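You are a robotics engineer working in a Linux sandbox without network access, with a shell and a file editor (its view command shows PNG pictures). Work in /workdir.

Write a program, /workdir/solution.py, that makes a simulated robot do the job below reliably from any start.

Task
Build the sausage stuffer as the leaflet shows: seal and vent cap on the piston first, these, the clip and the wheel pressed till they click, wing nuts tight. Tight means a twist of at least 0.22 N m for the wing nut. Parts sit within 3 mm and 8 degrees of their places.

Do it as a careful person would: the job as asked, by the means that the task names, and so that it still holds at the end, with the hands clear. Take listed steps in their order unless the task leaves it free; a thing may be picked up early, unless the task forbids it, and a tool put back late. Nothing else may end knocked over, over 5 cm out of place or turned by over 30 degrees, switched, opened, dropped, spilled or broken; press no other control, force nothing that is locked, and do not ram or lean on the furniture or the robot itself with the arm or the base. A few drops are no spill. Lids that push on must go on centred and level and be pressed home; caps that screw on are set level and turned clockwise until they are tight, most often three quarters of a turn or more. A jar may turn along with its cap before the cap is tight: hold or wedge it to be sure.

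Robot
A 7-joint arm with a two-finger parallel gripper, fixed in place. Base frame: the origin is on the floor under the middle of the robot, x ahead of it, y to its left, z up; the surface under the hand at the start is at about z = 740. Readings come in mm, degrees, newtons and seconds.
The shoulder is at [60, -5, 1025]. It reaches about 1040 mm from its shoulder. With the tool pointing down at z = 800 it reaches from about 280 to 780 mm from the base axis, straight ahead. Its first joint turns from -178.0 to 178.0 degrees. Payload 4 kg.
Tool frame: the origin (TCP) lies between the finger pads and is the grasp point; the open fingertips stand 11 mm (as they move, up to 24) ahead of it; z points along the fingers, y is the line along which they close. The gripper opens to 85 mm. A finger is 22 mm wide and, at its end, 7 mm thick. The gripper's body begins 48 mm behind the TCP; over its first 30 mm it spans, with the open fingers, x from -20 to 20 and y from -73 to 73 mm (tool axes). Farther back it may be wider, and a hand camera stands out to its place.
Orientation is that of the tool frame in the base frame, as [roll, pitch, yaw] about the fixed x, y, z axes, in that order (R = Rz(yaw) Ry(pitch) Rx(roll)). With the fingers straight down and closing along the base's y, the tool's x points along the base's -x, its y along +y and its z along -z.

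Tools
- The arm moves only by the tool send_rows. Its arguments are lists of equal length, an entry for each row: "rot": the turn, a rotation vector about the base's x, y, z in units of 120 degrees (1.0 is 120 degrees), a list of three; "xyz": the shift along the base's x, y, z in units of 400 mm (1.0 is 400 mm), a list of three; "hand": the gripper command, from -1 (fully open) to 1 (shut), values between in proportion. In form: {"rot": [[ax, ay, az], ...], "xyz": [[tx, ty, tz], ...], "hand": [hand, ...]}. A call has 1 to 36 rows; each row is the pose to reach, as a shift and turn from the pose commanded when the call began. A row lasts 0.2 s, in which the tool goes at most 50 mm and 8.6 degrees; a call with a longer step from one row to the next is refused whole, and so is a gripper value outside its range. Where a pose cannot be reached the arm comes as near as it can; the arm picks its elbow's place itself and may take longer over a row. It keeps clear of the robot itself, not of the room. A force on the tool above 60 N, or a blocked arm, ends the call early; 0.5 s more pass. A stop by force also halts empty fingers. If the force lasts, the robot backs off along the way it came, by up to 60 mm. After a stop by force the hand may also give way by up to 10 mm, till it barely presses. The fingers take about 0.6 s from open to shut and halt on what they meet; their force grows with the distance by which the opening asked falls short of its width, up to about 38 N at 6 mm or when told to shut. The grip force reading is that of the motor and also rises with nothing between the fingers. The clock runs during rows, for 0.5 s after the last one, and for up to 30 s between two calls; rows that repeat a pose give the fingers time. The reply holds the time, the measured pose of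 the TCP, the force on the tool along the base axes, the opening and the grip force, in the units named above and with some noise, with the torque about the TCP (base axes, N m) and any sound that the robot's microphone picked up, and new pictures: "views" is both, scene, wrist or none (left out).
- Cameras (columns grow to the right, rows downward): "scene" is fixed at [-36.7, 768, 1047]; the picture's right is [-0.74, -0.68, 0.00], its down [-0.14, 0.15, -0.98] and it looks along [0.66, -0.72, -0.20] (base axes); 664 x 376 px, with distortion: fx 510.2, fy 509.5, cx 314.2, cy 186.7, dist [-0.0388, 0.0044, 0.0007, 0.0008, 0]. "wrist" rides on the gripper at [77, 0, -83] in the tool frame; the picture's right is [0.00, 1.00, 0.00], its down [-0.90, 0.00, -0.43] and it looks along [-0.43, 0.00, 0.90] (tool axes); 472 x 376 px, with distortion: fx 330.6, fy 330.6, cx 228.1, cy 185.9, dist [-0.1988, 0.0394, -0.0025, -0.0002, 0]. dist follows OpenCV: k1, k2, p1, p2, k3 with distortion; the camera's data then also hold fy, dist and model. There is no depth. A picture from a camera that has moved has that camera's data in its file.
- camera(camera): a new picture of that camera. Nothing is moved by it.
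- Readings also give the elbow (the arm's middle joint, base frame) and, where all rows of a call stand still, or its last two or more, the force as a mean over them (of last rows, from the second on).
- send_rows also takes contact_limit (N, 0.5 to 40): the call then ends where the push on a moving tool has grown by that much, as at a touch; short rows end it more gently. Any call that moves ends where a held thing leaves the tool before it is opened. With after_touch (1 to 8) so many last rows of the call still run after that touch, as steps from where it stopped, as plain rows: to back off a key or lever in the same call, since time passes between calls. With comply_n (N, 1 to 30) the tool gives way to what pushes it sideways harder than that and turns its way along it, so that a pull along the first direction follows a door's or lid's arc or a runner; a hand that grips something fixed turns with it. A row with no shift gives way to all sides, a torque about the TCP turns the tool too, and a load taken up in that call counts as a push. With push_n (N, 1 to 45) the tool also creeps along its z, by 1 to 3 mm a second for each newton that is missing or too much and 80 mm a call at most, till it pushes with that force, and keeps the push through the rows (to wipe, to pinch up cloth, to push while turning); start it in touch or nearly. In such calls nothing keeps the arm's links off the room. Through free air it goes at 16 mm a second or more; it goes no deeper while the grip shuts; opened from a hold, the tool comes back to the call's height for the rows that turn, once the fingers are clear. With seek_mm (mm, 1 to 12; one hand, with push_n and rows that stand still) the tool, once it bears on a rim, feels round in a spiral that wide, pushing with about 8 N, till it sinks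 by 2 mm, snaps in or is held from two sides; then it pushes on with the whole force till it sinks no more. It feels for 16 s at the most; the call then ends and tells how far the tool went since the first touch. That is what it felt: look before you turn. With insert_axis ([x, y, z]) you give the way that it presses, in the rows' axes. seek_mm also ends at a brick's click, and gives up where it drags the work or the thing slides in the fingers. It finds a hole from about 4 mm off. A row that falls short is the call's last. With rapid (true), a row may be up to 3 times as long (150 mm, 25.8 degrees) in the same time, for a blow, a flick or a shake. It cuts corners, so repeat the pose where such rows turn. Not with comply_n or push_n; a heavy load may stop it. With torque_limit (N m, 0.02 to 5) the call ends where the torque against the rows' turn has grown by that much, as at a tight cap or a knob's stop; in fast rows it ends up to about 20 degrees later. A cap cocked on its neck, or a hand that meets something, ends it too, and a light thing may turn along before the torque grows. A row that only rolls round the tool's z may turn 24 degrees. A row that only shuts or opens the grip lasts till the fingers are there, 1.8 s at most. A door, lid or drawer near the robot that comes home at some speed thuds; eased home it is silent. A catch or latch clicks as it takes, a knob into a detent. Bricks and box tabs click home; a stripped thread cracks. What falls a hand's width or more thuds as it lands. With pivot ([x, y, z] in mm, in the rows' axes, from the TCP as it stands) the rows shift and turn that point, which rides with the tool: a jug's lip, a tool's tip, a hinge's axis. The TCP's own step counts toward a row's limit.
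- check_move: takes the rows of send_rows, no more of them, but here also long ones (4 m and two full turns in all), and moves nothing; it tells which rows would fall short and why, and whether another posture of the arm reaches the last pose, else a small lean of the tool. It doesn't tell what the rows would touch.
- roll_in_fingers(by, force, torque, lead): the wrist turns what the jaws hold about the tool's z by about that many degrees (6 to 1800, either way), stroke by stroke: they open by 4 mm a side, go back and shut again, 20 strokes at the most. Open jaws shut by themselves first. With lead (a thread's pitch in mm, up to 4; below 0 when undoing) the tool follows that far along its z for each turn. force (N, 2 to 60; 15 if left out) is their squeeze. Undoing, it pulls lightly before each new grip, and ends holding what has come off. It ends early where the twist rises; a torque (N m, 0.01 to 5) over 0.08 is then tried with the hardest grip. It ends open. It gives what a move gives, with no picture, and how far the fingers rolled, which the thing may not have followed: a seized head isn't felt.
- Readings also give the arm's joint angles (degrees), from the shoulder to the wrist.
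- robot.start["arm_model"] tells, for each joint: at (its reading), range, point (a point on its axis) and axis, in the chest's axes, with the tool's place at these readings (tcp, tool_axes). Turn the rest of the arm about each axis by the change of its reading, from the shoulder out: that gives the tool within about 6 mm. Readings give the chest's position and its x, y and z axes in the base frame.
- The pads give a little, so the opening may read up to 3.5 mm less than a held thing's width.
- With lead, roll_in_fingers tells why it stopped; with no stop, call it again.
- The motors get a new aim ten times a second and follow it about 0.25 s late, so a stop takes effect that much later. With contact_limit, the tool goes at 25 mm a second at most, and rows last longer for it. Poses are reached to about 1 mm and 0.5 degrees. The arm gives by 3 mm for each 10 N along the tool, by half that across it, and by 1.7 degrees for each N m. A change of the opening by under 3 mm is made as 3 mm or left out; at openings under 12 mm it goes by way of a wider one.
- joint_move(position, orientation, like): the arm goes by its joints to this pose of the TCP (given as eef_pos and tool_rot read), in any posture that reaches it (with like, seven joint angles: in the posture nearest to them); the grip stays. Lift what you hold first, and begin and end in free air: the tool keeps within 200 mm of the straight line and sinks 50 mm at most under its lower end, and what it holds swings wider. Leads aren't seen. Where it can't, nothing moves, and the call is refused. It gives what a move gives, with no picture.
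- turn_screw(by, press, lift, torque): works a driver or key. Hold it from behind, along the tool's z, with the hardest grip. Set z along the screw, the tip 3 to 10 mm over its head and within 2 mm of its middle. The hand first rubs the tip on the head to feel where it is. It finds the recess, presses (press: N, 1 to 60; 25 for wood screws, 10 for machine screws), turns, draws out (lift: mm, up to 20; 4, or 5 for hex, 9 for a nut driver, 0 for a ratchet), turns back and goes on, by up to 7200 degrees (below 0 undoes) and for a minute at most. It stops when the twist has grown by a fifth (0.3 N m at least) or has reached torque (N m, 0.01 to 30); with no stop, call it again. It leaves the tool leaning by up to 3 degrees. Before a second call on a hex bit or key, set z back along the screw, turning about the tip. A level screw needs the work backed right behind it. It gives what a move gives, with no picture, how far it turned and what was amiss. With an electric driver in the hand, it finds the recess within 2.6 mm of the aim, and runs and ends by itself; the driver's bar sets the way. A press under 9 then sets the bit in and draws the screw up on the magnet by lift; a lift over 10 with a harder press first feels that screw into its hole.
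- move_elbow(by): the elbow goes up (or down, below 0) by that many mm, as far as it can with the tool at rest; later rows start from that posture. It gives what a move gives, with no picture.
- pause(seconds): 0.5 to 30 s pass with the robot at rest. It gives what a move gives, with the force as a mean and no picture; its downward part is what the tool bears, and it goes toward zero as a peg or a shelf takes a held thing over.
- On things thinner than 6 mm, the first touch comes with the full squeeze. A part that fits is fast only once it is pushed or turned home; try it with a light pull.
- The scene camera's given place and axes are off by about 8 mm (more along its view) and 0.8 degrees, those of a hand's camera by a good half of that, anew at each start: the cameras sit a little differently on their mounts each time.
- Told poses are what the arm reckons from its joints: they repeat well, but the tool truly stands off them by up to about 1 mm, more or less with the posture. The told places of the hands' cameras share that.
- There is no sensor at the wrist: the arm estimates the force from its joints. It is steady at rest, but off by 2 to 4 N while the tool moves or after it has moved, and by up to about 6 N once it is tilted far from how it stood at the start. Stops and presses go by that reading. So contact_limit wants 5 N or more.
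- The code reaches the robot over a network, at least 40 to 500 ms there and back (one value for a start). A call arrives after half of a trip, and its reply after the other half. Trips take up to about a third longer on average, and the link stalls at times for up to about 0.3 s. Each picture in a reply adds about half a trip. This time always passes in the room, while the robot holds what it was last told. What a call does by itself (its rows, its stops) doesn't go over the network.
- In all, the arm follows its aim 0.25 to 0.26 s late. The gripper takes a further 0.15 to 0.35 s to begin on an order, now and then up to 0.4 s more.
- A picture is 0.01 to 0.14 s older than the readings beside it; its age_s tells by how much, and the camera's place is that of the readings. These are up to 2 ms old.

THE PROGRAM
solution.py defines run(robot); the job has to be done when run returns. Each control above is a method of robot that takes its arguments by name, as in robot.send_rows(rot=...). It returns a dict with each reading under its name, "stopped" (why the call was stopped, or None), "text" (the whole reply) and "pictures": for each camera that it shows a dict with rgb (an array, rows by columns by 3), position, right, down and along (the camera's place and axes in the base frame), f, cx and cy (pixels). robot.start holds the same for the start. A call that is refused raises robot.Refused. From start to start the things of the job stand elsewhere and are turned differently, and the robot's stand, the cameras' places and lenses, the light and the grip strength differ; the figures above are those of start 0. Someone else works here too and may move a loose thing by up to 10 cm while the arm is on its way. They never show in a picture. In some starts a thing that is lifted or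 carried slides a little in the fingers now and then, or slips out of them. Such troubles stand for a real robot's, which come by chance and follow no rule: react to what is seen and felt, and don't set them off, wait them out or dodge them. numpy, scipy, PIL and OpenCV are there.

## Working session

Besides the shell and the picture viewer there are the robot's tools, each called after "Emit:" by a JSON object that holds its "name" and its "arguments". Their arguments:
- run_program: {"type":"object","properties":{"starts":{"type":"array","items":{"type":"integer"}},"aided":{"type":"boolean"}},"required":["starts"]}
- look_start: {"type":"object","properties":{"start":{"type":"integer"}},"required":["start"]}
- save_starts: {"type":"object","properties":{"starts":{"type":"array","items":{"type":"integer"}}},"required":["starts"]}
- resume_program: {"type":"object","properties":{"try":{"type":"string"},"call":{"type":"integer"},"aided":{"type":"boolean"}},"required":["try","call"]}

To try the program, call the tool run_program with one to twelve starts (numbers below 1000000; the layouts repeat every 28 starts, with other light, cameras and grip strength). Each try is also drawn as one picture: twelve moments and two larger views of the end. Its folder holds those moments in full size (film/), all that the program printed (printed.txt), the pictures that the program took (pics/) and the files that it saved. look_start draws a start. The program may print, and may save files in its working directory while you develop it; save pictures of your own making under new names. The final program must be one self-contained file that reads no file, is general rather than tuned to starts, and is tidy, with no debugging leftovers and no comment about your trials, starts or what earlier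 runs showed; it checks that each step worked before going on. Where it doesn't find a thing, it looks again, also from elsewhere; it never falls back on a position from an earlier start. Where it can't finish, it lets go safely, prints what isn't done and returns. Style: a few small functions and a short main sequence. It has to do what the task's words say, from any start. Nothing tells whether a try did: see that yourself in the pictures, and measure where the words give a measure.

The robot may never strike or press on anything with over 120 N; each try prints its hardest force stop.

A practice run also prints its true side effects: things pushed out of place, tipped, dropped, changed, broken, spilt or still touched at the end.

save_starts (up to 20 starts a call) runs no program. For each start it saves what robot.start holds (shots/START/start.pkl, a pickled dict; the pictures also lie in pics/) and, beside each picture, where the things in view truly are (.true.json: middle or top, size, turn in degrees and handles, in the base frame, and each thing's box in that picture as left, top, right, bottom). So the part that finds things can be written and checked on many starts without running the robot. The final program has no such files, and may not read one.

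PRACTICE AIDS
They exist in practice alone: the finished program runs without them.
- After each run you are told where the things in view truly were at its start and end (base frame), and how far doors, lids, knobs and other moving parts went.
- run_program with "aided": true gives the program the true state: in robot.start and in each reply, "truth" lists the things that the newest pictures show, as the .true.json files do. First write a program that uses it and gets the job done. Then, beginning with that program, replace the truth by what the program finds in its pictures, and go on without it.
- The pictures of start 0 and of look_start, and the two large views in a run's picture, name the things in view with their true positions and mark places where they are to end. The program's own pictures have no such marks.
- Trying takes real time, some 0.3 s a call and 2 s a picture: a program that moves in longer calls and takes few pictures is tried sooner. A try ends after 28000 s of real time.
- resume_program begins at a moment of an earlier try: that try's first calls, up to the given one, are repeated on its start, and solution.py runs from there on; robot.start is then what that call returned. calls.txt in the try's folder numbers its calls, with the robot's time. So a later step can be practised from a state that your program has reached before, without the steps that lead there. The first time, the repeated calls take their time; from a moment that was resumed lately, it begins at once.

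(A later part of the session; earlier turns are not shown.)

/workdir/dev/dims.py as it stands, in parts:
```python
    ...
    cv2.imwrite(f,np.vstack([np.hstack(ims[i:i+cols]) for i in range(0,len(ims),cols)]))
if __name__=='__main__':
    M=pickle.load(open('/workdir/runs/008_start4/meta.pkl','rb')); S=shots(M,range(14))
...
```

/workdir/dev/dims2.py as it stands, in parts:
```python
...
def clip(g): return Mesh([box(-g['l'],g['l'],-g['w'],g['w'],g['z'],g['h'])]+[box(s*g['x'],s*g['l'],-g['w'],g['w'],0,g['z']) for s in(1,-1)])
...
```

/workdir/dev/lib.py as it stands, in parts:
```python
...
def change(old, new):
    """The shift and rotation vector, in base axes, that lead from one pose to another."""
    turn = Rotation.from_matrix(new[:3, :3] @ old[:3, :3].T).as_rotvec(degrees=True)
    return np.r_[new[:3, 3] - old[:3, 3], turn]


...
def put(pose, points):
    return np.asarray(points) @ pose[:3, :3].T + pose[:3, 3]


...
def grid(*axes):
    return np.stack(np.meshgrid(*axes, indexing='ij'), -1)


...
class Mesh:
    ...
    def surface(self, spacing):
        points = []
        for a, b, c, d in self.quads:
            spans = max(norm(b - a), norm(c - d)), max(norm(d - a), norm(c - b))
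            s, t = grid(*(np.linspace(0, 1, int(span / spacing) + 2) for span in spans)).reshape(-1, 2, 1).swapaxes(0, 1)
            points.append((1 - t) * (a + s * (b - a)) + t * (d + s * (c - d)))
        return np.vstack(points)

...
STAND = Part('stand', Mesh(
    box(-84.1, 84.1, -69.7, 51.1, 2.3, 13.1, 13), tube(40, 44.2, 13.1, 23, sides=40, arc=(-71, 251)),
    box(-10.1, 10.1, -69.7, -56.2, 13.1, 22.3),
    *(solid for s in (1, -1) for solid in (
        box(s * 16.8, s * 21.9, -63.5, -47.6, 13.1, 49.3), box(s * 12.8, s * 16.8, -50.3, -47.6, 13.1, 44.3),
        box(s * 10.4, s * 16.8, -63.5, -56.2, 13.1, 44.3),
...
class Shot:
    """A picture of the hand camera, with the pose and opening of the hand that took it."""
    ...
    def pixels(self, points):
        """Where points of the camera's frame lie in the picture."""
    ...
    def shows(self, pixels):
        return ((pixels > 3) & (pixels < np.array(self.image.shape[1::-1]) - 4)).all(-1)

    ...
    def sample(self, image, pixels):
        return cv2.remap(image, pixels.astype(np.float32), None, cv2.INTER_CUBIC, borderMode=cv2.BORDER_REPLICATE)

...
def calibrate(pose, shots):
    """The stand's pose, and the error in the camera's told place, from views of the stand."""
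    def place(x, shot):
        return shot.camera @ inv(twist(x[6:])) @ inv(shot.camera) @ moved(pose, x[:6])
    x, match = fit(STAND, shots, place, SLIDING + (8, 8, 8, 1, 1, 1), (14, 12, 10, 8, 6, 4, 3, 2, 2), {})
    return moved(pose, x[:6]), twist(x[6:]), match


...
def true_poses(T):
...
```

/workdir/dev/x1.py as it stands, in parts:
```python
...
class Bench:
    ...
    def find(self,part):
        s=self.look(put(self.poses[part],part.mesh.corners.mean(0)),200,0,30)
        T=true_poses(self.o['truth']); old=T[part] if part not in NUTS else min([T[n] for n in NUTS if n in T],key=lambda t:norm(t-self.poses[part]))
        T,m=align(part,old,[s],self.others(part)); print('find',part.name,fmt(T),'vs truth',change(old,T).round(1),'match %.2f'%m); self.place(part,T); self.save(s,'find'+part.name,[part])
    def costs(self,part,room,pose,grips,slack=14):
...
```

Emit:
{"name": "run_program", "arguments": {"starts": [100,101,102,103,104,105,106,107,108,109], "aided": true}}

```text
start 100: the program ran to its end; ended at 328 s after 175 calls; force stops 0; side effects: none; picture: runs/020_start100/film.png
truly, at the start (base frame, mm): stuffer stand middle [641.0, 300.0, 824.0], turned -89.0 degrees; stuffer barrel middle [724.0, 536.0, 797.0], turned -34.0 degrees; stuffing nozzle middle [495.0, 380.0, 751.0], turned -60.0 degrees; stuffer piston middle [717.0, 105.0, 822.0], turned -127.0 degrees; stuffer crosshead middle [496.0, 137.0, 751.0], turned 16.0 degrees; nozzle clip middle [448.0, 244.0, 748.0], turned -6.0 degrees; piston seal middle [498.0, 557.0, 745.0], turned -169.0 degrees; vent cap middle [619.0, 27.0, 746.0], turned 16.0 degrees; wing nut middle [402.0, 437.0, 750.0], turned 38.0 degrees; wing nut middle [411.0, 308.0, 750.0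], turned -176.0 degrees; hand wheel middle [446.0, -8.0, 752.0], turned 90.0 degrees
truly, at the end (base frame, mm): stuffer stand middle [641.0, 300.0, 824.0], turned -89.0 degrees; stuffer barrel middle [737.0, 527.0, 797.0], turned -36.0 degrees; stuffing nozzle middle [496.0, 380.0, 751.0], turned -60.0 degrees; stuffer piston middle [718.0, 105.0, 822.0], turned -127.0 degrees; stuffer crosshead middle [496.0, 136.0, 751.0], turned 16.0 degrees; nozzle clip middle [449.0, 244.0, 748.0], turned -6.0 degrees; piston seal middle [497.0, 556.0, 745.0], turned -171.0 degrees; vent cap middle [618.0, 27.0, 746.0], turned 16.0 degrees; wing nut middle [402.0, 438.0, 750.0], turned 38.0 degrees; wing nut middle [412.0, 308.0, 750.0], turned -176.0 degrees; hand wheel middle [446.0, -8.0, 752.0], turned 90.0 degrees; yellow sprouting tier middle [502.0, -134.0, 761.0], turned 61.0 degrees; orange sprouting tier middle [677.0, -158.0, 761.0], turned 11.0 degrees; wooden lid knob middle [454.0, -288.0, 754.0], turned -89.0 degrees; siphon cap middle [524.0, -332.0, 751.0], turned -89.0 degrees; sprouter catch bowl middle [649.0, -330.0, 765.0], turned -89.0 degrees

start 101: the program ran to its end; ended at 257 s after 165 calls; force stops 0; side effects: none; picture: runs/020_start101/film.png
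truly, at the start (base frame, mm): stuffer stand middle [606.0, 194.0, 824.0], turned -89.0 degrees; stuffer barrel middle [634.0, 398.0, 797.0], turned -69.0 degrees; stuffing nozzle middle [411.0, 226.0, 751.0], turned -93.0 degrees; stuffer piston middle [650.0, -11.0, 822.0], turned -152.0 degrees; stuffer crosshead middle [437.0, 17.0, 751.0], turned -46.0 degrees; nozzle clip middle [395.0, 462.0, 748.0], turned -100.0 degrees; piston seal middle [483.0, 422.0, 745.0], turned -95.0 degrees; vent cap middle [358.0, 126.0, 746.0], turned -11.0 degrees; wing nut middle [475.0, 95.0, 750.0], turned -108.0 degrees; wing nut middle [391.0, 328.0, 750.0], turned 162.0 degrees; hand wheel middle [700.0, -118.0, 752.0], turned 58.0 degrees
truly, at the end (base frame, mm): stuffer stand middle [606.0, 194.0, 824.0], turned -89.0 degrees; stuffer barrel middle [633.0, 397.0, 797.0], turned -70.0 degrees; stuffing nozzle middle [410.0, 227.0, 751.0], turned -93.0 degrees; stuffer piston middle [650.0, -11.0, 822.0], turned -155.0 degrees; stuffer crosshead middle [437.0, 18.0, 751.0], turned -46.0 degrees; nozzle clip middle [389.0, 401.0, 748.0], turned -97.0 degrees; piston seal middle [484.0, 422.0, 745.0], turned -93.0 degrees; vent cap middle [358.0, 127.0, 746.0], turned -11.0 degrees; wing nut middle [475.0, 95.0, 750.0], turned -108.0 degrees; wing nut middle [391.0, 328.0, 750.0], turned 162.0 degrees; hand wheel middle [700.0, -118.0, 752.0], turned 58.0 degrees; orange sprouting tier middle [641.0, -264.0, 761.0], turned 11.0 degrees; yellow sprouting tier middle [466.0, -240.0, 761.0], turned 61.0 degrees; leaflet middle [853.0, 197.0, 873.0], turned -89.0 degrees; leaflet middle [863.0, -432.0, 873.0], turned -89.0 degrees
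MOVED clip [ -6. -61.   0.   0.   0.   3.]
SLID piston [ 0.  1. -4.] 1 0
SLID crosshead [ 0.  1. -4.] 0 0

start 102: the program ran to its end; ended at 287 s after 161 calls; force stops 0; side effects: none; picture: runs/020_start102/film.png
truly, at the start (base frame, mm): stuffer stand middle [535.0, 335.0, 824.0], turned -89.0 degrees; stuffer barrel middle [582.0, 550.0, 797.0], turned 58.0 degrees; stuffing nozzle middle [380.0, 411.0, 751.0], turned -80.0 degrees; stuffer piston middle [576.0, 176.0, 822.0], turned -149.0 degrees; stuffer crosshead middle [404.0, 175.0, 751.0], turned -147.0 degrees; nozzle clip middle [327.0, 235.0, 748.0], turned 20.0 degrees; piston seal middle [437.0, 564.0, 745.0], turned -135.0 degrees; vent cap middle [358.0, 326.0, 746.0], turned 94.0 degrees; wing nut middle [504.0, -1.0, 750.0], turned -14.0 degrees; wing nut middle [390.0, 274.0, 750.0], turned -50.0 degrees; hand wheel middle [463.0, 55.0, 752.0], turned 52.0 degrees; yellow sprouting tier middle [395.0, -98.0, 761.0], turned 61.0 degrees; orange sprouting tier middle [571.0, -123.0, 761.0], turned 11.0 degrees
truly, at the end (base frame, mm): stuffer stand middle [535.0, 335.0, 824.0], turned -89.0 degrees; stuffer barrel middle [637.0, 556.0, 797.0], turned 56.0 degrees; stuffing nozzle middle [381.0, 410.0, 751.0], turned -81.0 degrees; stuffer piston middle [577.0, 175.0, 822.0], turned -149.0 degrees; stuffer crosshead middle [405.0, 175.0, 751.0], turned -147.0 degrees; nozzle clip middle [327.0, 235.0, 748.0], turned 20.0 degrees; piston seal middle [436.0, 563.0, 745.0], turned -136.0 degrees; vent cap middle [359.0, 327.0, 746.0], turned 4.0 degrees; wing nut middle [504.0, -1.0, 750.0], turned -13.0 degrees; wing nut middle [390.0, 274.0, 750.0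], turned -50.0 degrees; hand wheel middle [464.0, 55.0, 752.0], turned 52.0 degrees; yellow sprouting tier middle [395.0, -98.0, 761.0], turned 61.0 degrees; orange sprouting tier middle [571.0, -123.0, 761.0], turned 11.0 degrees; wooden lid knob middle [348.0, -253.0, 754.0], turned -89.0 degrees; sprouter catch bowl middle [543.0, -295.0, 765.0], turned -89.0 degrees; filler stopper middle [349.0, -343.0, 752.0], turned -89.0 degrees
MOVED barrel [55.  6.  0.  0.  0. -2.]

start 103: the program ran to its end; ended at 324 s after 177 calls; force stops 0; side effects: none; picture: runs/020_start103/film.png
truly, at the start (base frame, mm): stuffer stand middle [612.0, 243.0, 824.0], turned -80.0 degrees; stuffer barrel middle [644.0, 521.0, 797.0], turned 70.0 degrees; stuffing nozzle middle [425.0, 356.0, 751.0], turned -121.0 degrees; stuffer piston middle [582.0, 32.0, 822.0], turned -58.0 degrees; stuffer crosshead middle [407.0, 85.0, 751.0], turned 110.0 degrees; nozzle clip middle [413.0, 516.0, 748.0], turned -163.0 degrees; piston seal middle [519.0, 418.0, 745.0], turned 92.0 degrees; vent cap middle [545.0, 106.0, 746.0], turned -85.0 degrees; wing nut middle [376.0, 463.0, 750.0], turned -37.0 degrees; wing nut middle [411.0, 190.0, 750.0], turned -71.0 degrees; hand wheel middle [396.0, -51.0, 752.0], turned -16.0 degrees; yellow sprouting tier middle [466.0, -169.0, 761.0], turned 61.0 degrees; orange sprouting tier middle [641.0, -193.0, 761.0], turned 11.0 degrees; leaflet middle [853.0, 268.0, 873.0], turned -89.0 degrees
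truly, at the end (base frame, mm): stuffer stand middle [612.0, 243.0, 824.0], turned -80.0 degrees; stuffer barrel middle [643.0, 520.0, 797.0], turned 77.0 degrees; stuffing nozzle middle [426.0, 356.0, 751.0], turned -121.0 degrees; stuffer piston middle [581.0, 31.0, 822.0], turned -58.0 degrees; stuffer crosshead middle [442.0, 6.0, 751.0], turned 110.0 degrees; nozzle clip middle [414.0, 517.0, 748.0], turned -163.0 degrees; piston seal middle [519.0, 418.0, 745.0], turned 93.0 degrees; vent cap middle [544.0, 106.0, 746.0], turned -175.0 degrees; wing nut middle [377.0, 464.0, 750.0], turned -36.0 degrees; wing nut middle [411.0, 191.0, 750.0], turned -72.0 degrees; hand wheel middle [397.0, -50.0, 752.0], turned -19.0 degrees; yellow sprouting tier middle [466.0, -169.0, 761.0], turned 61.0 degrees; orange sprouting tier middle [641.0, -193.0, 761.0], turned 11.0 degrees; sprouter catch bowl middle [614.0, -365.0, 765.0], turned -89.0 degrees
SLID barrel [-1. -2. -8.] 1 0

start 104: the program ran to its end; ended at 222 s after 142 calls; force stops 0; side effects: none; picture: runs/020_start104/film.png
truly, at the start (base frame, mm): stuffer stand middle [630.0, 148.0, 824.0], turned -74.0 degrees; stuffer barrel middle [670.0, 354.0, 797.0], turned 131.0 degrees; stuffing nozzle middle [504.0, 273.0, 751.0], turned -73.0 degrees; stuffer piston middle [683.0, -1.0, 822.0], turned -149.0 degrees; stuffer crosshead middle [518.0, -67.0, 751.0], turned -77.0 degrees; nozzle clip middle [439.0, 318.0, 748.0], turned 53.0 degrees; piston seal middle [545.0, 396.0, 745.0], turned 51.0 degrees; vent cap middle [514.0, 54.0, 746.0], turned 50.0 degrees; wing nut middle [542.0, 19.0, 750.0], turned -40.0 degrees; wing nut middle [406.0, 362.0, 750.0], turned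 176.0 degrees; hand wheel middle [765.0, -96.0, 752.0], turned 53.0 degrees; yellow sprouting tier middle [501.0, -275.0, 761.0], turned 61.0 degrees; orange sprouting tier middle [677.0, -300.0, 761.0], turned 11.0 degrees
truly, at the end (base frame, mm): stuffer stand middle [630.0, 148.0, 824.0], turned -74.0 degrees; stuffer barrel middle [672.0, 351.0, 797.0], turned 131.0 degrees; stuffing nozzle middle [505.0, 273.0, 751.0], turned -74.0 degrees; stuffer piston middle [682.0, 0.0, 822.0], turned -149.0 degrees; stuffer crosshead middle [518.0, -67.0, 751.0], turned -77.0 degrees; nozzle clip middle [440.0, 318.0, 748.0], turned 53.0 degrees; piston seal middle [545.0, 396.0, 745.0], turned 51.0 degrees; vent cap middle [514.0, 54.0, 746.0], turned 50.0 degrees; wing nut middle [542.0, 19.0, 750.0], turned -40.0 degrees; wing nut middle [407.0, 362.0, 750.0], turned 175.0 degrees; hand wheel middle [765.0, -96.0, 752.0], turned 53.0 degrees; orange sprouting tier middle [677.0, -300.0, 761.0], turned 11.0 degrees; leaflet middle [889.0, 162.0, 873.0], turned -89.0 degrees; yellow sprouting tier middle [501.0, -275.0, 761.0], turned 61.0 degrees; leaflet middle [898.0, -468.0, 873.0], turned -89.0 degrees

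start 105: the program ran to its end; ended at 283 s after 175 calls; force stops 0; side effects: none; picture: runs/020_start105/film.png
truly, at the start (base frame, mm): stuffer stand middle [617.0, 307.0, 824.0], turned -81.0 degrees; stuffer barrel middle [639.0, 579.0, 797.0], turned 147.0 degrees; stuffing nozzle middle [422.0, 441.0, 751.0], turned -100.0 degrees; stuffer piston middle [688.0, 62.0, 822.0], turned -162.0 degrees; stuffer crosshead middle [530.0, 170.0, 751.0], turned -33.0 degrees; nozzle clip middle [385.0, 324.0, 748.0], turned -57.0 degrees; piston seal middle [525.0, 494.0, 745.0], turned -54.0 degrees; vent cap middle [512.0, 102.0, 746.0], turned 70.0 degrees; wing nut middle [448.0, 276.0, 750.0], turned -8.0 degrees; wing nut middle [465.0, 84.0, 750.0], turned -33.0 degrees; hand wheel middle [381.0, 36.0, 752.0], turned 162.0 degrees; yellow sprouting tier middle [466.0, -98.0, 761.0], turned 61.0 degrees
truly, at the end (base frame, mm): stuffer stand middle [617.0, 307.0, 824.0], turned -81.0 degrees; stuffer barrel middle [652.0, 569.0, 797.0], turned 147.0 degrees; stuffer piston middle [689.0, 63.0, 822.0], turned -162.0 degrees; stuffer crosshead middle [530.0, 171.0, 751.0], turned -33.0 degrees; vent cap middle [512.0, 103.0, 746.0], turned 159.0 degrees; wing nut middle [467.0, 85.0, 750.0], turned -34.0 degrees; hand wheel middle [380.0, 37.0, 752.0], turned 158.0 degrees; yellow sprouting tier middle [466.0, -98.0, 761.0], turned 61.0 degrees; orange sprouting tier middle [641.0, -123.0, 761.0], turned 11.0 degrees

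start 106: the program ran to its end; ended at 284 s after 173 calls; force stops 0; side effects: none; picture: runs/020_start106/film.png
truly, at the start (base frame, mm): stuffer stand middle [590.0, 256.0, 824.0], turned -88.0 degrees; stuffer barrel middle [649.0, 497.0, 797.0], turned 78.0 degrees; stuffing nozzle middle [469.0, 364.0, 751.0], turned -81.0 degrees; stuffer piston middle [647.0, 105.0, 822.0], turned -149.0 degrees; stuffer crosshead middle [572.0, 12.0, 751.0], turned 126.0 degrees; nozzle clip middle [500.0, 450.0, 748.0], turned -48.0 degrees; piston seal middle [416.0, 516.0, 745.0], turned -3.0 degrees; vent cap middle [500.0, 102.0, 746.0], turned 38.0 degrees; wing nut middle [371.0, 193.0, 750.0], turned -144.0 degrees; wing nut middle [464.0, 131.0, 750.0], turned 8.0 degrees; hand wheel middle [391.0, -22.0, 752.0], turned -20.0 degrees
truly, at the end (base frame, mm): stuffer stand middle [590.0, 256.0, 824.0], turned -88.0 degrees; stuffer barrel middle [649.0, 498.0, 797.0], turned 79.0 degrees; stuffing nozzle middle [468.0, 365.0, 751.0], turned -81.0 degrees; stuffer piston middle [648.0, 105.0, 822.0], turned -149.0 degrees; stuffer crosshead middle [573.0, 13.0, 751.0], turned 126.0 degrees; nozzle clip middle [499.0, 451.0, 748.0], turned -48.0 degrees; piston seal middle [415.0, 517.0, 745.0], turned -3.0 degrees; vent cap middle [499.0, 102.0, 746.0], turned 128.0 degrees; wing nut middle [371.0, 193.0, 750.0], turned -144.0 degrees; wing nut middle [455.0, 205.0, 750.0], turned 4.0 degrees; hand wheel middle [391.0, -23.0, 752.0], turned -20.0 degrees; yellow sprouting tier middle [466.0, -169.0, 761.0], turned 61.0 degrees; orange sprouting tier middle [641.0, -193.0, 761.0], turned 11.0 degrees; wooden lid knob middle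 [418.0, -323.0, 754.0], turned -89.0 degrees; filler stopper middle [420.0, -413.0, 752.0], turned -89.0 degrees; sprouter catch bowl middle [614.0, -365.0, 765.0], turned -89.0 degrees

start 107: the program ran to its end; ended at 290 s after 175 calls; force stops 0; side effects: none; picture: runs/020_start107/film.png
truly, at the start (base frame, mm): stuffer stand middle [538.0, 252.0, 824.0], turned -125.0 degrees; stuffer barrel middle [572.0, 460.0, 797.0], turned -50.0 degrees; stuffing nozzle middle [387.0, 412.0, 751.0], turned -75.0 degrees; stuffer piston middle [567.0, 51.0, 822.0], turned -76.0 degrees; stuffer crosshead middle [394.0, 75.0, 751.0], turned -40.0 degrees; nozzle clip middle [374.0, 279.0, 748.0], turned -16.0 degrees; piston seal middle [349.0, 505.0, 745.0], turned 124.0 degrees; vent cap middle [479.0, 79.0, 746.0], turned -95.0 degrees; wing nut middle [327.0, 45.0, 750.0], turned 66.0 degrees; wing nut middle [357.0, -3.0, 750.0], turned -68.0 degrees; hand wheel middle [493.0, -34.0, 752.0], turned 163.0 degrees; orange sprouting tier middle [571.0, -193.0, 761.0], turned 11.0 degrees; yellow sprouting tier middle [395.0, -169.0, 761.0], turned 61.0 degrees; siphon cap middle [418.0, -307.0, 751.0], turned -89.0 degrees; sprouter catch bowl middle [543.0, -366.0, 765.0], turned -89.0 degrees; siphon cap middle [418.0, -367.0, 751.0], turned -89.0 degrees
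truly, at the end (base frame, mm): stuffer stand middle [538.0, 252.0, 824.0], turned -125.0 degrees; stuffer barrel middle [584.0, 450.0, 797.0], turned -49.0 degrees; stuffing nozzle middle [387.0, 411.0, 751.0], turned -75.0 degrees; stuffer piston middle [566.0, 51.0, 822.0], turned -77.0 degrees; stuffer crosshead middle [394.0, 75.0, 751.0], turned -40.0 degrees; nozzle clip middle [374.0, 279.0, 748.0], turned -16.0 degrees; piston seal middle [348.0, 504.0, 745.0], turned 125.0 degrees; vent cap middle [479.0, 79.0, 746.0], turned -95.0 degrees; wing nut middle [326.0, 46.0, 750.0], turned 66.0 degrees; wing nut middle [327.0, -65.0, 750.0], turned -46.0 degrees; hand wheel middle [493.0, -34.0, 752.0], turned 163.0 degrees; yellow sprouting tier middle [395.0, -169.0, 761.0], turned 61.0 degrees; orange sprouting tier middle [571.0, -193.0, 761.0], turned 11.0 degrees; wooden lid knob middle [348.0, -323.0, 754.0], turned -89.0 degrees; sprouter catch bowl middle [543.0, -366.0, 765.0], turned -89.0 degrees; siphon cap middle [418.0, -367.0, 751.0], turned -89.0 degrees

start 108: the program ran to its end; ended at 301 s after 176 calls; force stops 0; side effects: none; picture: runs/020_start108/film.png
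truly, at the start (base frame, mm): stuffer stand middle [598.0, 252.0, 824.0], turned -97.0 degrees; stuffer barrel middle [591.0, 475.0, 797.0], turned -50.0 degrees; stuffing nozzle middle [441.0, 330.0, 751.0], turned -51.0 degrees; stuffer piston middle [704.0, 19.0, 822.0], turned -136.0 degrees; stuffer crosshead middle [454.0, 176.0, 751.0], turned 123.0 degrees; nozzle clip middle [523.0, 409.0, 748.0], turned -164.0 degrees; piston seal middle [484.0, 526.0, 745.0], turned 86.0 degrees; vent cap middle [513.0, -54.0, 746.0], turned 30.0 degrees; wing nut middle [381.0, 146.0, 750.0], turned -51.0 degrees; wing nut middle [409.0, 73.0, 750.0], turned -69.0 degrees; hand wheel middle [526.0, 41.0, 752.0], turned -167.0 degrees; leaflet middle [853.0, 268.0, 873.0], turned -89.0 degrees
truly, at the end (base frame, mm): stuffer stand middle [598.0, 252.0, 824.0], turned -97.0 degrees; stuffer barrel middle [585.0, 487.0, 797.0], turned -51.0 degrees; stuffing nozzle middle [441.0, 330.0, 751.0], turned -51.0 degrees; stuffer piston middle [704.0, 19.0, 822.0], turned -136.0 degrees; stuffer crosshead middle [454.0, 176.0, 751.0], turned 123.0 degrees; nozzle clip middle [524.0, 408.0, 748.0], turned -164.0 degrees; piston seal middle [483.0, 524.0, 745.0], turned 83.0 degrees; vent cap middle [513.0, -54.0, 746.0], turned 120.0 degrees; wing nut middle [381.0, 146.0, 750.0], turned -51.0 degrees; wing nut middle [409.0, 73.0, 750.0], turned -69.0 degrees; hand wheel middle [526.0, 42.0, 752.0], turned -167.0 degrees; yellow sprouting tier middle [466.0, -169.0, 761.0], turned 61.0 degrees; orange sprouting tier middle [641.0, -193.0, 761.0], turned 11.0 degrees; leaflet middle [853.0, 268.0, 873.0], turned -89.0 degrees

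start 109: the program ran to its end; ended at 293 s after 160 calls; force stops 0; side effects: none; picture: runs/020_start109/film.png
truly, at the start (base frame, mm): stuffer stand middle [712.0, 229.0, 824.0], turned -89.0 degrees; stuffer barrel middle [778.0, 443.0, 797.0], turned -58.0 degrees; stuffing nozzle middle [569.0, 325.0, 751.0], turned -97.0 degrees; stuffer piston middle [518.0, 187.0, 822.0], turned -28.0 degrees; stuffer crosshead middle [579.0, 55.0, 751.0], turned 46.0 degrees; nozzle clip middle [496.0, 491.0, 748.0], turned 93.0 degrees; piston seal middle [620.0, 460.0, 745.0], turned 74.0 degrees; vent cap middle [499.0, 362.0, 746.0], turned 167.0 degrees; wing nut middle [671.0, 377.0, 750.0], turned -116.0 degrees; wing nut middle [459.0, 33.0, 750.0], turned 51.0 degrees; hand wheel middle [772.0, -57.0, 752.0], turned 46.0 degrees
truly, at the end (base frame, mm): stuffer stand middle [712.0, 229.0, 824.0], turned -89.0 degrees; stuffer barrel middle [790.0, 434.0, 797.0], turned -59.0 degrees; stuffing nozzle middle [569.0, 325.0, 751.0], turned -97.0 degrees; stuffer piston middle [516.0, 186.0, 822.0], turned -28.0 degrees; stuffer crosshead middle [579.0, 55.0, 751.0], turned 45.0 degrees; nozzle clip middle [495.0, 491.0, 748.0], turned 93.0 degrees; piston seal middle [620.0, 459.0, 745.0], turned 73.0 degrees; vent cap middle [499.0, 362.0, 746.0], turned 168.0 degrees; wing nut middle [671.0, 377.0, 750.0], turned -116.0 degrees; wing nut middle [459.0, 33.0, 750.0], turned 52.0 degrees; hand wheel middle [772.0, -58.0, 752.0], turned 46.0 degrees; orange sprouting tier middle [747.0, -229.0, 761.0], turned 11.0 degrees; yellow sprouting tier middle [572.0, -204.0, 761.0], turned 61.0 degrees; leaflet middle [959.0, 233.0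, 873.0], turned -89.0 degrees; sprouter catch bowl middle [720.0, -401.0, 765.0], turned -89.0 degrees; siphon cap middle [595.0, -403.0, 751.0], turned -89.0 degrees
```

```bash
cd /workdir; cat > dev/col.py <<'E'
from lib import *
import glob,warnings; warnings.simplefilter('ignore')
def load(f):
    d=pickle.load(open(f,'rb')); T=list(d['truth'])
    for s in d['shots']:
        for t in s['truth']:
            if not any(u['name']==t['name'] and norm(np.subtract(u['centre'],t['centre']))<5 for u in T): T.append(t)
    return d,T
if __name__=='__main__':
  acc={}
  for f in sorted(glob.glob('/workdir/runs/01[89]*/survey.pkl')):
    d,T=load(f); P=true_poses(T); S=[Shot(s['pic'],s['tool'],s['gap'],np.eye(4)) for s in d['shots']]
    P[STAND],mount,m=calibrate(P[STAND],S); S=[Shot(s['pic'],s['tool'],s['gap'],mount) for s in d['shots']]
    g=grid(np.arange(480,700,5.),np.arange(0,400,5.),[740.]).reshape(-1,3); cols=[]
    for s in S:
        u=s.pixels(put(inv(s.camera),g)); ok=s.shows(u)&(u[:,1]<240)
        if ok.any(): cols.append(s.sample(s.image,u[ok][None])[0])
    tab=np.median(np.vstack(cols),0); print(f.split('/')[-2],'match %.2f'%m,change(np.eye(4),mount).round(1),tab.round(),[np.median(c,0)[1].round() for c in cols if len(c)>500])
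    def feat(c):
        L=np.log((c.clip(0)+6)/(tab+6)); return np.c_[L[:,0]-L[:,1],L[:,2]-L[:,1],L[:,1]]
    acc.setdefault('table',[]).append(feat(np.vstack(cols)))
    for p,Tp in P.items():
        pts=put(Tp,p.mesh.surface(2)); pts=pts[pts[:,2]<765]; c=put(Tp,p.mesh.corners.mean(0))
        for s in S:
            u=s.pixels(put(inv(s.camera),pts)); ok=s.shows(u)&(u[:,1]<240)
            if ok.mean()>.9:
                M=np.zeros(s.image.shape[:2],np.uint8); M[u[ok,1].round().astype(int),u[ok,0].round().astype(int)]=1
                M=cv2.erode(cv2.morphologyEx(M,cv2.MORPH_CLOSE,np.ones((3,3))),np.ones((3,3)))
                acc.setdefault(p.name,[]).append(feat(s.image[M>0]))
  for k,v in acc.items():
    v=np.vstack(v); print('%-10s'%k,*[np.percentile(v[:,i],(5,25,50,75,95)).round(2) for i in range(3)])
E
cd dev; time python3 col.py
```

```text
018_start28 match 0.75 [-1.3  1.9  1.1  0.2  0.8  0.6] [106. 113.  88.] [np.float32(121.0), np.float32(119.0), np.float32(113.0), np.float32(113.0), np.float32(102.0), np.float32(103.0)]
018_start29 match 0.71 [ 3.  -2.2 -2.4 -0.2 -0.2  0.1] [131. 131. 105.] [np.float32(143.0), np.float32(128.0), np.float32(132.0), np.float32(140.0), np.float32(103.0), np.float32(82.0)]
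018_start31 match 0.72 [ 3.1  3.1 -5.  -0.  -0.4  0.8] [93. 95. 77.] [np.float32(96.0), np.float32(105.0), np.float32(97.0), np.float32(90.0), np.float32(78.0), np.float32(80.0)]
019_start33 match 0.64 [-6.4 -0.1  4.8 -0.2 -0.1 -0.1] [ 95. 102.  85.] [np.float32(119.0), np.float32(97.0), np.float32(106.0), np.float32(96.0), np.float32(108.0), np.float32(88.0)]
019_start34 match 0.68 [ 2.2  4.4 -2.5  0.2  0.1 -0.3] [112. 115.  93.] [np.float32(126.0), np.float32(121.0), np.float32(121.0), np.float32(50.0), np.float32(101.0), np.float32(88.0)]
019_start36 match 0.76 [ 0.8  3.1  1.3 -0.6  0.1 -0.2] [104. 114.  99.] [np.float32(125.0), np.float32(114.0), np.float32(118.0), np.float32(111.0), np.float32(99.0), np.float32(91.0)]
019_start38 match 0.68 [ 1.5 -1.3  9.6  0.3 -0.2  0.1] [115. 128. 112.] [np.float32(131.0), np.float32(129.0), np.float32(132.0), np.float32(135.0), np.float32(99.0), np.float32(72.0)]
019_start41 match 0.62 [ 2.7  2.2 -4.7 -0.1 -0.  -0.1] [119. 131. 108.] [np.float32(152.0), np.float32(130.0), np.float32(133.0), np.float32(139.0), np.float32(102.0), np.float32(70.0)]
019_start42 match 0.73 [ -0.8   4.4 -11.2  -0.2   0.2   0.5] [129. 141. 110.] [np.float32(161.0), np.float32(148.0), np.float32(138.0), np.float32(143.0), np.float32(117.0), np.float32(127.0)]
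019_start45 match 0.70 [-5.4  4.5  1.5  0.   0.4 -0.4] [84. 89. 70.] [np.float32(106.0), np.float32(88.0), np.float32(94.0), np.float32(91.0), np.float32(83.0), np.float32(75.0)]
019_start48 match 0.77 [ 1.3 -0.4  0.8 -0.  -0.4  0.2] [105. 105.  81.] [np.float32(109.0), np.float32(105.0), np.float32(112.0), np.float32(106.0), np.float32(96.0), np.float32(98.0)]
019_start53 match 0.70 [ 3.8 -0.6  4.   0.  -0.4  0.3] [120. 135. 122.] [np.float32(146.0), np.float32(131.0), np.float32(143.0), np.float32(139.0), np.float32(113.0), np.float32(87.0)]
019_start55 match 0.66 [ 1.  -0.1 -2.9  0.   0.2 -0.1] [128. 142. 109.] [np.float32(148.0), np.float32(144.0), np.float32(143.0), np.float32(141.0), np.float32(106.0), np.float32(87.0)]
table      [-0.09 -0.06 -0.04  0.13  1.09] [-0.02 -0.01  0.01  0.04  0.12] [-1.13 -0.29  0.    0.09  0.21]
stand      [0.37 0.77 0.97 1.09 1.28] [-0.    0.05  0.07  0.11  0.14] [-1.57 -1.13 -0.94 -0.74 -0.27]
seal       [0.42 0.57 0.62 0.66 0.72] [-0.88 -0.61 -0.5  -0.41 -0.26] [-0.91 -0.56 -0.38 -0.21 -0.09]
vent cap   [-0.38 -0.33 -0.28 -0.23 -0.17] [0.32 0.48 0.53 0.57 0.6 ] [-0.68 -0.48 -0.35 -0.24 -0.08]
barrel     [-0.05 -0.01  0.01  0.03  0.08] [0.03 0.05 0.07 0.08 0.1 ] [-0.37 -0.26 -0.18 -0.1   0.05]
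nozzle     [0.06 0.08 0.1  0.12 0.14] [0.05 0.09 0.1  0.11 0.12] [-0.18  0.2   0.36  0.47  0.57]
clip       [-0.    0.07  0.09  0.11  0.14] [0.04 0.12 0.14 0.16 0.17] [-1.23 -1.06 -0.86 -0.64 -0.36]
piston     [0.06 0.08 0.1  0.12 0.14] [0.07 0.1  0.11 0.12 0.13] [-0.23  0.28  0.43  0.54  0.65]
crosshead  [0.15 0.35 0.54 0.82 1.08] [-0.65  0.04  0.1   0.14  0.15] [-1.02 -0.7  -0.35 -0.01  0.33]
wing nut   [-0.05  0.02  0.05  0.07  0.1 ] [-0.01  0.05  0.1   0.13  0.17] [-0.72 -0.39 -0.12  0.18  0.58]
wheel      [0.01 0.08 0.1  0.12 0.14] [0.05 0.13 0.15 0.16 0.17] [-1.13 -0.93 -0.79 -0.56 -0.1 ]
real	0m5.651s
user	0m10.233s
sys	0m0.114s
```

```bash
cd /workdir; grep -E "^(on|stroke|more|open)" runs/017_start30/printed.txt | cut -c1-200; ls tmp | head -50
```

```text
on [581.4, 165.5, 929.0] [-178.9, 1.7, -44.7] j7 -60.6 F [0.1, 0.2, 5.4] T [-0.19, -0.1, 0.01] 16.0   | 903.0 136.0 0
stroke 29 [580.5, 165.2, 928.8] [-178.9, 2.0, -73.9] j7 -86.2 F [-0.6, 0.5, 5.8] T [-0.42, 0.19, -0.07] 16.0   | 903.0 107.0 0
stroke 143 [580.7, 166.0, 927.2] [-179.3, 1.9, 82.6] j7 32.7 F [1.2, 2.1, 0.7] T [-0.36, 0.21, -0.08] 16.3  stopped in row 3: the torque grew by the amount asked; the c | 903.0 83.0 0
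more [580.7, 166.0, 927.2] [-179.3, 1.9, 80.9] j7 31.3 F [-0.7, 1.4, 0.7] T [-0.26, -0.11, -0.03] 16.3   | 903.0 82.0 0
more [580.6, 166.0, 927.2] [-179.3, 1.9, 78.8] j7 29.4 F [0.0, 0.4, -0.3] T [-0.16, 0.04, 0.03] 16.3   | 903.0 80.0 0
more [580.6, 166.0, 927.1] [-179.3, 1.9, 76.7] j7 27.6 F [1.7, 0.4, 0.5] T [-0.05, 0.3, 0.13] 16.3   | 903.0 78.0 0
more [580.6, 166.0, 927.1] [-179.3, 1.9, 74.7] j7 25.9 F [1.1, 1.3, 1.1] T [-0.18, 0.25, 0.04] 16.3   | 903.0 76.0 0
more [580.6, 166.0, 927.2] [-179.3, 1.9, 73.0] j7 24.4 F [2.5, 1.2, 2.8] T [-0.29, 0.3, 0.05] 16.3   | 903.0 74.0 0
more [580.6, 166.0, 927.2] [-179.3, 1.9, 70.7] j7 22.4 F [1.1, 1.1, 0.4] T [-0.23, 0.09, -0.01] 16.3   | 903.0 72.0 0
more [580.6, 166.0, 927.2] [-179.3, 1.9, 68.8] j7 20.7 F [0.1, 2.1, 2.3] T [-0.32, 0.0, -0.01] 16.3   | 903.0 70.0 0
more [580.5, 166.0, 927.2] [-179.3, 1.9, 66.7] j7 18.9 F [0.2, 1.5, 0.0] T [-0.31, 0.0, 0.0] 16.3   | 903.0 68.0 0
open [580.5, 166.0, 927.2] [-179.3, 1.9, 66.7] j7 18.9 F [0.4, 1.4, 0.0] T [-0.3, 0.0, -0.02] 46.2   | 903.0 68.0 0
on [577.9, 291.5, 929.0] [179.3, 1.1, 136.3] j7 105.6 F [-0.3, 1.7, 5.3] T [-0.3, 0.06, -0.01] 16.0   | 903.0 -44.0 0
stroke 196 [579.1, 290.4, 928.4] [179.9, 1.0, -59.6] j7 -69.4 F [4.6, -0.3, 2.6] T [-0.14, 0.15, -0.12] 16.0   | 903.0 121.0 0
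stroke 152 [579.4, 290.8, 926.4] [179.7, 0.9, -31.0] j7 -75.9 F [3.6, 0.1, 1.0] T [-0.21, 0.01, -0.07] 16.3   | 902.0 -31.0 0
stroke 177 [579.9, 290.6, 926.8] [179.8, 1.1, -28.7] j7 -76.1 F [3.0, -0.4, 1.9] T [-0.12, -0.04, 0.07] 16.0   | 902.0 151.0 0
stroke 179 [579.6, 290.9, 926.5] [179.5, 1.1, -27.9] j7 -76.3 F [2.8, -0.2, 2.3] T [-0.18, -0.09, -0.06] 16.0   | 901.0 -28.0 0
stroke 179 [579.5, 291.0, 926.4] [179.6, 0.9, -26.9] j7 -76.9 F [6.0, 0.5, 3.3] T [-0.41, 0.22, -0.07] 16.0   | 900.0 153.0 0
stroke 180 [579.8, 290.9, 927.3] [179.7, 1.1, -26.7] j7 -77.4 F [3.3, -0.4, 1.3] T [-0.09, 0.12, -0.02] 15.6   | 900.0 -27.0 0
stroke 179 [579.4, 291.2, 926.4] [179.6, 1.0, -25.9] j7 -75.1 F [4.2, -0.3, 0.8] T [-0.26, 0.09, 0.02] 15.6   | 899.0 153.0 0
stroke 181 [579.5, 291.2, 926.5] [179.6, 1.0, -26.7] j7 -77.1 F [3.1, -0.8, 2.0] T [-0.16, -0.06, -0.16] 15.3   | 899.0 -28.0 0
stroke 179 [579.2, 291.1, 926.5] [179.6, 1.0, -25.9] j7 -77.0 F [2.5, -0.6, 2.4] T [-0.18, -0.03, -0.03] 15.3   | 898.0 153.0 0
stroke 180 [579.3, 291.1, 926.3] [179.7, 1.2, -26.0] j7 -75.6 F [2.4, 1.3, 2.4] T [-0.4, -0.12, -0.13] 15.0   | 897.0 -28.0 0
stroke 181 [579.4, 291.1, 926.4] [179.7, 1.1, -26.6] j7 -77.2 F [3.0, -0.8, 1.5] T [-0.17, 0.05, -0.06] 15.0   | 897.0 151.0 0
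stroke 180 [579.5, 291.1, 926.7] [179.6, 1.1, -26.4] j7 -75.4 F [2.5, 0.5, 0.4] T [-0.35, -0.21, -0.13] 14.3   | 896.0 -30.0 0
stroke 180 [578.4, 292.3, 928.7] [179.7, 1.0, 105.7] j7 45.4 F [0.9, 1.1, 3.6] T [-0.21, 0.19, -0.19] 13.6  stopped in row 6: the torque grew by the amount asked; the c | 896.0 -60.0 0
more [578.2, 292.1, 930.7] [179.5, 1.0, 104.8] j7 44.5 F [-0.2, 1.7, 5.8] T [-0.39, 0.01, 0.22] 7.5   | 896.0 -65.0 0
more [578.3, 292.2, 930.8] [179.5, 1.3, 102.8] j7 42.6 F [0.4, 0.2, 6.5] T [-0.27, 0.03, 0.34] 7.5   | 896.0 -67.0 0
more [578.2, 292.2, 930.8] [179.4, 1.2, 100.8] j7 40.7 F [0.1, -0.5, 6.0] T [-0.11, 0.07, 0.36] 7.5   | 896.0 -69.0 0
more [578.4, 292.1, 931.0] [179.5, 0.9, 99.0] j7 39.2 F [0.1, 1.3, 4.9] T [-0.35, 0.03, 0.35] 7.1   | 896.0 -71.0 0
more [578.4, 292.3, 931.1] [179.5, 1.3, 97.0] j7 37.4 F [0.6, 1.0, 7.1] T [-0.23, 0.1, 0.3] 7.1   | 896.0 -73.0 0
more [578.4, 292.3, 931.2] [179.5, 1.2, 95.1] j7 35.6 F [1.0, 0.9, 7.9] T [-0.26, 0.14, 0.39] 7.1   | 896.0 -76.0 0
more [578.6, 292.5, 931.3] [179.6, 1.1, 93.0] j7 33.8 F [2.0, -0.8, 7.0] T [-0.06, 0.17, 0.45] 7.1   | 896.0 -78.0 0
more [578.5, 292.5, 931.3] [179.4, 1.1, 91.5] j7 32.2 F [1.9, -0.9, 7.0] T [-0.07, 0.18, 0.43] 7.1   | 896.0 -79.0 0
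open [578.3, 292.5, 931.4] [179.4, 1.3, 92.3] j7 32.9 F [1.5, 1.0, 1.5] T [-0.11, 0.18, -0.02] 45.9   | 896.0 -80.0 0
a.png
b.png
m0.png
m18.png
m27.png
m9.png
st.pkl
```

```bash
cd /workdir; sed -n '150,260p' runs/015_start30/printed.txt | grep -v "true {" | cut -c1-170; grep -n -A12 "hover\|wheel" runs/016_start30/printed.txt | grep -v "true {" | cut -c1-170 | tail -30
```

```text
pre clip [-0.1 -0.1  0.   0.   0.  -1.6] match 0.50
at t 311.5 [344.2, 495.3, 765.4] [-180.0, -35.0, 78.5] F [2.7, 1.6, -0.1] T [-0.14, 0.25, 0.2] gap 72.1 gf 0.1  
   err [ 0.2  0.3  0.3  0.   0.  -0.1]
gripped t 313.1 [344.2, 495.0, 765.1] [179.9, -35.1, 78.5] F [2.4, 2.5, 1.8] T [-0.42, 0.24, 0.22] gap 52.4 gf 37.0  {'mean force': [2.7, 2.48, 1.42]}
lifted t 314.0 [343.8, 495.8, 795.7] [179.9, -35.1, 78.6] F [2.6, 3.8, -0.4] T [-0.31, 0.23, 0.28] gap 52.4 gf 36.2  
inhand clip [-0.  -0.  -1.   0.3 -0.1 -0.1] match 0.58
   est [344.8 501.2 771.3 | -0.0 -0.1 168.8]
inhand clip [-1.   0.1  1.  -0.3 -0.4 -0.3] match 0.45
   est [523.5 228.4 797.2 | 0.3 0.2 90.7]
host [-0.2  0.   0.   0.   0.   0.1] match 0.54
  e [-0.1 -0.4  1.7 -0.1  0.1  0.1] F [0.9, 0.8, 2.4] 36.3 52.4  stopped in row 13: the force on the tool
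lowered t 333.4 [518.6, 227.6, 805.1] [-179.8, -35.4, 0.5] F [0.9, 0.8, 2.4] T [0.14, 0.25, -0.03] gap 52.4 gf 36.3 stopped in row 13: the force on the tool changed by as
  e [-0.1 -0.4  1.7 -0.1  0.1  0.1] free [0.4 0.9 3. ]
  e [ 0.2 -0.3  1.5 -0.1 -0.  -0. ] F [-0.48, 0.3, 9.79] 36.4 52.4  
  e [ 0.2  0.1  1.5  0.2 -0.3 -0.1] F [-3.4, 0.4, 17.65] 35.4 52.4  
  e [-0.3 -0.   0.3  0.1 -0.4 -0. ] F [-4.65, 3.4, 24.13] 36.1 52.4 snap 
  e [-0.2  0.1  0.3 -0.1 -0.3  0. ] F [0.52, 3.74, 11.48] 36.6 52.4  
  e [-0.1  0.2  0.4 -0.3 -0.1 -0. ] F [4.03, 3.72, 0.83] 36.8 52.4  
  e [-0.1  0.2  0.4 -0.3 -0.1 -0. ] F [1.84, 2.37, 5.18] 36.1 52.4  
released t 342.4 [518.6, 228.2, 803.7] [179.7, -35.5, 0.7] F [0.3, 3.3, 1.5] T [-0.32, 0.14, -0.23] gap 64.3 gf 0.1  {'mean force': [0.23, 3.36, 1.49]}
STATE clip 343.6
find piston [654.9 -64.2 740.0 | 0.0 0.0 -75.4] vs truth [ 0.9 -0.2  0.   0.   0.  -3.4] match 0.36
plan piston 0 24 0.21247517000330224
pre piston [-0.  -0.4  0.   0.   0.  -1.3] match 0.64
at t 364.1 [652.4, -64.7, 890.5] [-179.9, -15.4, 13.1] F [0.2, 3.0, 2.1] T [-0.38, 0.05, -0.1] gap 31.3 gf 0.1  
   err [-0.   0.5  0.5  0.2 -0.4 -0.1]
gripped t 365.7 [652.5, -64.8, 890.5] [-179.9, -15.4, 13.1] F [0.2, 2.8, 2.1] T [-0.37, 0.06, -0.11] gap 11.9 gf 37.8  {'mean force': [0.24, 2.91, 2.08]}
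lifted t 366.7 [652.3, -64.4, 919.9] [-179.9, -15.3, 13.2] F [1.1, 0.3, -0.1] T [0.01, 0.27, 0.0] gap 11.9 gf 37.4  
inhand piston [ 0.8  0.1 -0.7 -0.1 -0.5 -0.1] match 0.63
   est [654.7 -64.0 770.7 | -0.2 -0.0 -76.7]
inhand piston [-0.5  0.3 -0.9 -0.1  0.2  0. ] match 0.63
   est [579.0 228.3 879.7 | -0.1 -0.2 -89.0]
host [ 0.1 -0.   0.   0.   0.  -0.3] match 0.58
  e [ 0.  -0.5 54.4  0.   0.   0. ] F [-1.9, 1.5, 0.9] 37.4 11.9  
  e [ 0.   0.4  4.1  0.1 -0.1  0.1] F [2.2, 2.2, 1.3] 37.0 11.9  stopped in row 29: the force on the tool
lowered t 390.9 [577.3, 229.5, 909.5] [-179.6, -15.4, 0.6] F [2.2, 2.2, 1.3] T [-0.3, 0.43, -0.07] gap 11.9 gf 37.0 stopped in row 29: the force on the tool changed by as
  e [ 0.   0.4  4.1  0.1 -0.1  0.1] free [ 1.7  1.3 -0.8]
  e [-0.3  0.3  4.   0.1 -0.2  0.1] F [1.95, 2.75, 5.5] 37.5 11.9  
  e [ 0.3  0.8  3.8  0.  -0.2  0. ] F [-0.88, 1.83, 11.33] 37.8 11.9  
  e [ 0.4  0.8  3.7  0.1 -0.7 -0. ] F [-1.77, 0.7, 17.12] 38.0 11.9  
  e [ 0.3  0.7  3.7  0.1 -0.9 -0. ] F [-1.49, 0.98, 17.77] 37.5 11.9  
  e [-0.1  0.7  3.8  0.1 -1.  -0. ] F [1.34, 1.21, 9.55] 37.6 11.9  
  e [-1.9  0.4  4.   0.  -0.9 -0.1] F [1.96, 2.79, 2.2] 37.7 11.9  
  e [-1.7  0.4  4.   0.  -0.6  0. ] F [1.68, 2.44, 1.18] 37.6 11.9  
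released t 400.6 [574.8, 229.8, 909.1] [-179.4, -15.5, 0.5] F [0.9, 1.0, 1.2] T [-0.05, 0.21, -0.04] gap 24.1 gf 0.1  {'mean force': [1.06, 1.33, 1.0]}
STATE piston 401.7
find crosshead [477.5 75.4 740.0 | 0.0 0.0 159.9] vs truth [ 0.5 -0.6  0.   0.   0.  -0.1] match 0.74
plan crosshead 0 3 0.7141402094423754
pre crosshead [ 0.3 -0.3  0.   0.   0.   0.2] match 0.72
at t 419.6 [477.4, 75.8, 766.5] [179.9, 0.0, -19.9] F [0.6, 2.1, 2.1] T [-0.39, -0.04, 0.02] gap 47.9 gf 0.1  
   err [-0.4  0.7  0.  -0.1  0.  -0. ]
gripped t 421.6 [477.5, 75.9, 766.6] [179.9, 0.0, -19.9] F [0.8, 0.8, 1.0] T [-0.16, 0.01, -0.11] gap 27.9 gf 43.7  {'mean force': [0.37, 2.08, 2.21]}
lifted t 422.6 [477.8, 75.1, 796.3] [179.9, 0.0, -19.9] F [2.8, 2.4, -0.7] T [-0.4, 0.33, -0.12] gap 27.9 gf 44.3  
inhand crosshead [-0.2  0.2  0.7 -0.5  0.4  0. ] match 0.76
   est [477.7 74.7 769.1 | 0.6 0.4 160.1]
inhand crosshead [-0.1 -0.5  0.1  1.  -0.1 -0.1] match 0.75
   est [578.4 229.3 929.6 | -1.1 -0.3 -89.4]
host [0.2 0.2 0.  0.  0.  0.3] match 0.44
  e [-0.2  0.  -1.   0.3  0.1  0. ] F [1.9, 2.3, 1.4] 44.2 27.9  stopped in row 27: the force on the tool
lowered t 441.4 [579.9, 229.3, 908.6] [179.6, 0.0, 90.9] F [1.9, 2.3, 1.4] T [-0.3, 0.27, -0.06] gap 27.9 gf 44.2 stopped in row 27: the force on the tool changed by as m
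  e [-0.2  0.  -1.   0.3  0.1  0. ] free [ 1.   2.  -1.8]
  e [ 0.1  0.2 -1.   0.4  0.  -0.1] F [-0.15, 0.76, 6.14] 44.7 27.9  
  e [ 0.2  0.2 -1.   0.4  0.  -0.1] F [-1.4, 0.53, 9.29] 45.0 27.9  
  e [-0.6 -0.5 -0.8  0.3  0.1  0. ] F [0.59, 2.31, -0.43] 44.6 27.9  
released t 446.5 [579.7, 228.8, 909.6] [179.6, 0.0, 90.9] F [1.3, 2.6, 1.2] T [-0.34, 0.24, 0.05] gap 39.4 gf 0.1  {'mean force': [1.11, 2.45, 0.78]}
STATE crosshead 447.7
118:find wheel [550.4 -95.3 740.0 | 0.0 0.0 26.4] vs truth [ 0.4 -0.3  0.   0.   0.  -1.6] match 0.56
119:plan wheel 8 24 0.1829269109324785
120:pre wheel [-0.5 -0.9  0.   0.   0.  -1.9] match 0.45
121-at t 602.1 [550.1, -96.1, 769.6] [179.8, 0.1, -80.5] F [1.0, 0.4, 2.0] T [-0.17, 0.15, -0.1] gap 76.5 gf 0.1  
122-   err [ 0.1  0.1 -0.1  0.1  0.2  0.1]
123-gripped t 604.3 [550.2, -96.2, 769.9] [-179.8, -0.2, -80.5] F [-0.9, 1.2, 1.8] T [-0.23, -0.08, -0.04] gap 58.1 gf 44.1  {'mean force': [-0.48, 1.05, 1.83]}
124-lifted t 605.3 [550.8, -96.2, 799.9] [-179.8, -0.2, -80.5] F [1.9, 0.8, 0.5] T [-0.08, 0.27, 0.0] gap 58.1 gf 43.9  
125:inhand wheel [-0.6  0.3  0.1 -0.7  0.5 -0.1] match 0.46
127-   est [550.2 -96.0 770.1 | -0.5 0.6 24.6]
128:inhand wheel [-0.3 -0.1 -0.4  0.5 -0.2 -0.1] match 0.54
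130-   est [579.0 228.0 932.7 | 0.1 -0.3 150.9]
131-host [0.5 1.2 0.  0.  0.  0.1] match 0.56
132-  e [ 0.1  0.7  1.  -0.3  0.1 -0.1] F [-0.3, 0.8, 3.3] 43.7 58.1  stopped in row 13: the force on the tool
133-lowered t 620.5 [580.5, 230.9, 942.4] [180.0, 0.5, 45.1] F [-0.3, 0.8, 3.3] T [-0.15, 0.0, 0.02] gap 58.1 gf 43.7 stopped in row 13: the force on the tool changed by 
134-  e [ 0.1  0.7  1.  -0.3  0.1 -0.1] free [1.6 0.3 0.4]
135-  e [ 0.2  0.8  0.8 -0.1 -0.  -0.1] F [-1.21, 0.54, 8.08] 44.0 58.1  
136-  e [ 0.2  1.1  0.4  0.1 -0.2 -0.1] F [-0.36, 0.1, 11.91] 44.7 58.1  
137-  e [ 0.2  1.1 -0.8  0.1 -0.2 -0.1] F [-1.98, 0.53, 15.71] 44.7 58.1 snap 
140-  e [-0.5  1.6 -0.4  0.2 -0.2 -0.1] F [0.26, 2.92, 8.53] 44.1 58.1  
141-  e [-0.9  1.5 -0.1  0.2 -0.  -0.1] F [2.65, 3.33, 3.48] 44.1 58.1  
142-  e [-1.   1.5  0.1  0.   0.1 -0.1] F [3.18, 1.94, 0.42] 43.3 58.1  
143-released t 629.1 [578.4, 232.0, 941.9] [-179.8, 0.3, 45.1] F [0.2, 2.6, 0.3] T [-0.37, 0.02, -0.06] gap 70.0 gf 0.0  {'mean force': [1.02, 2.19, 0.39]}
146:STATE wheel 630.2
```

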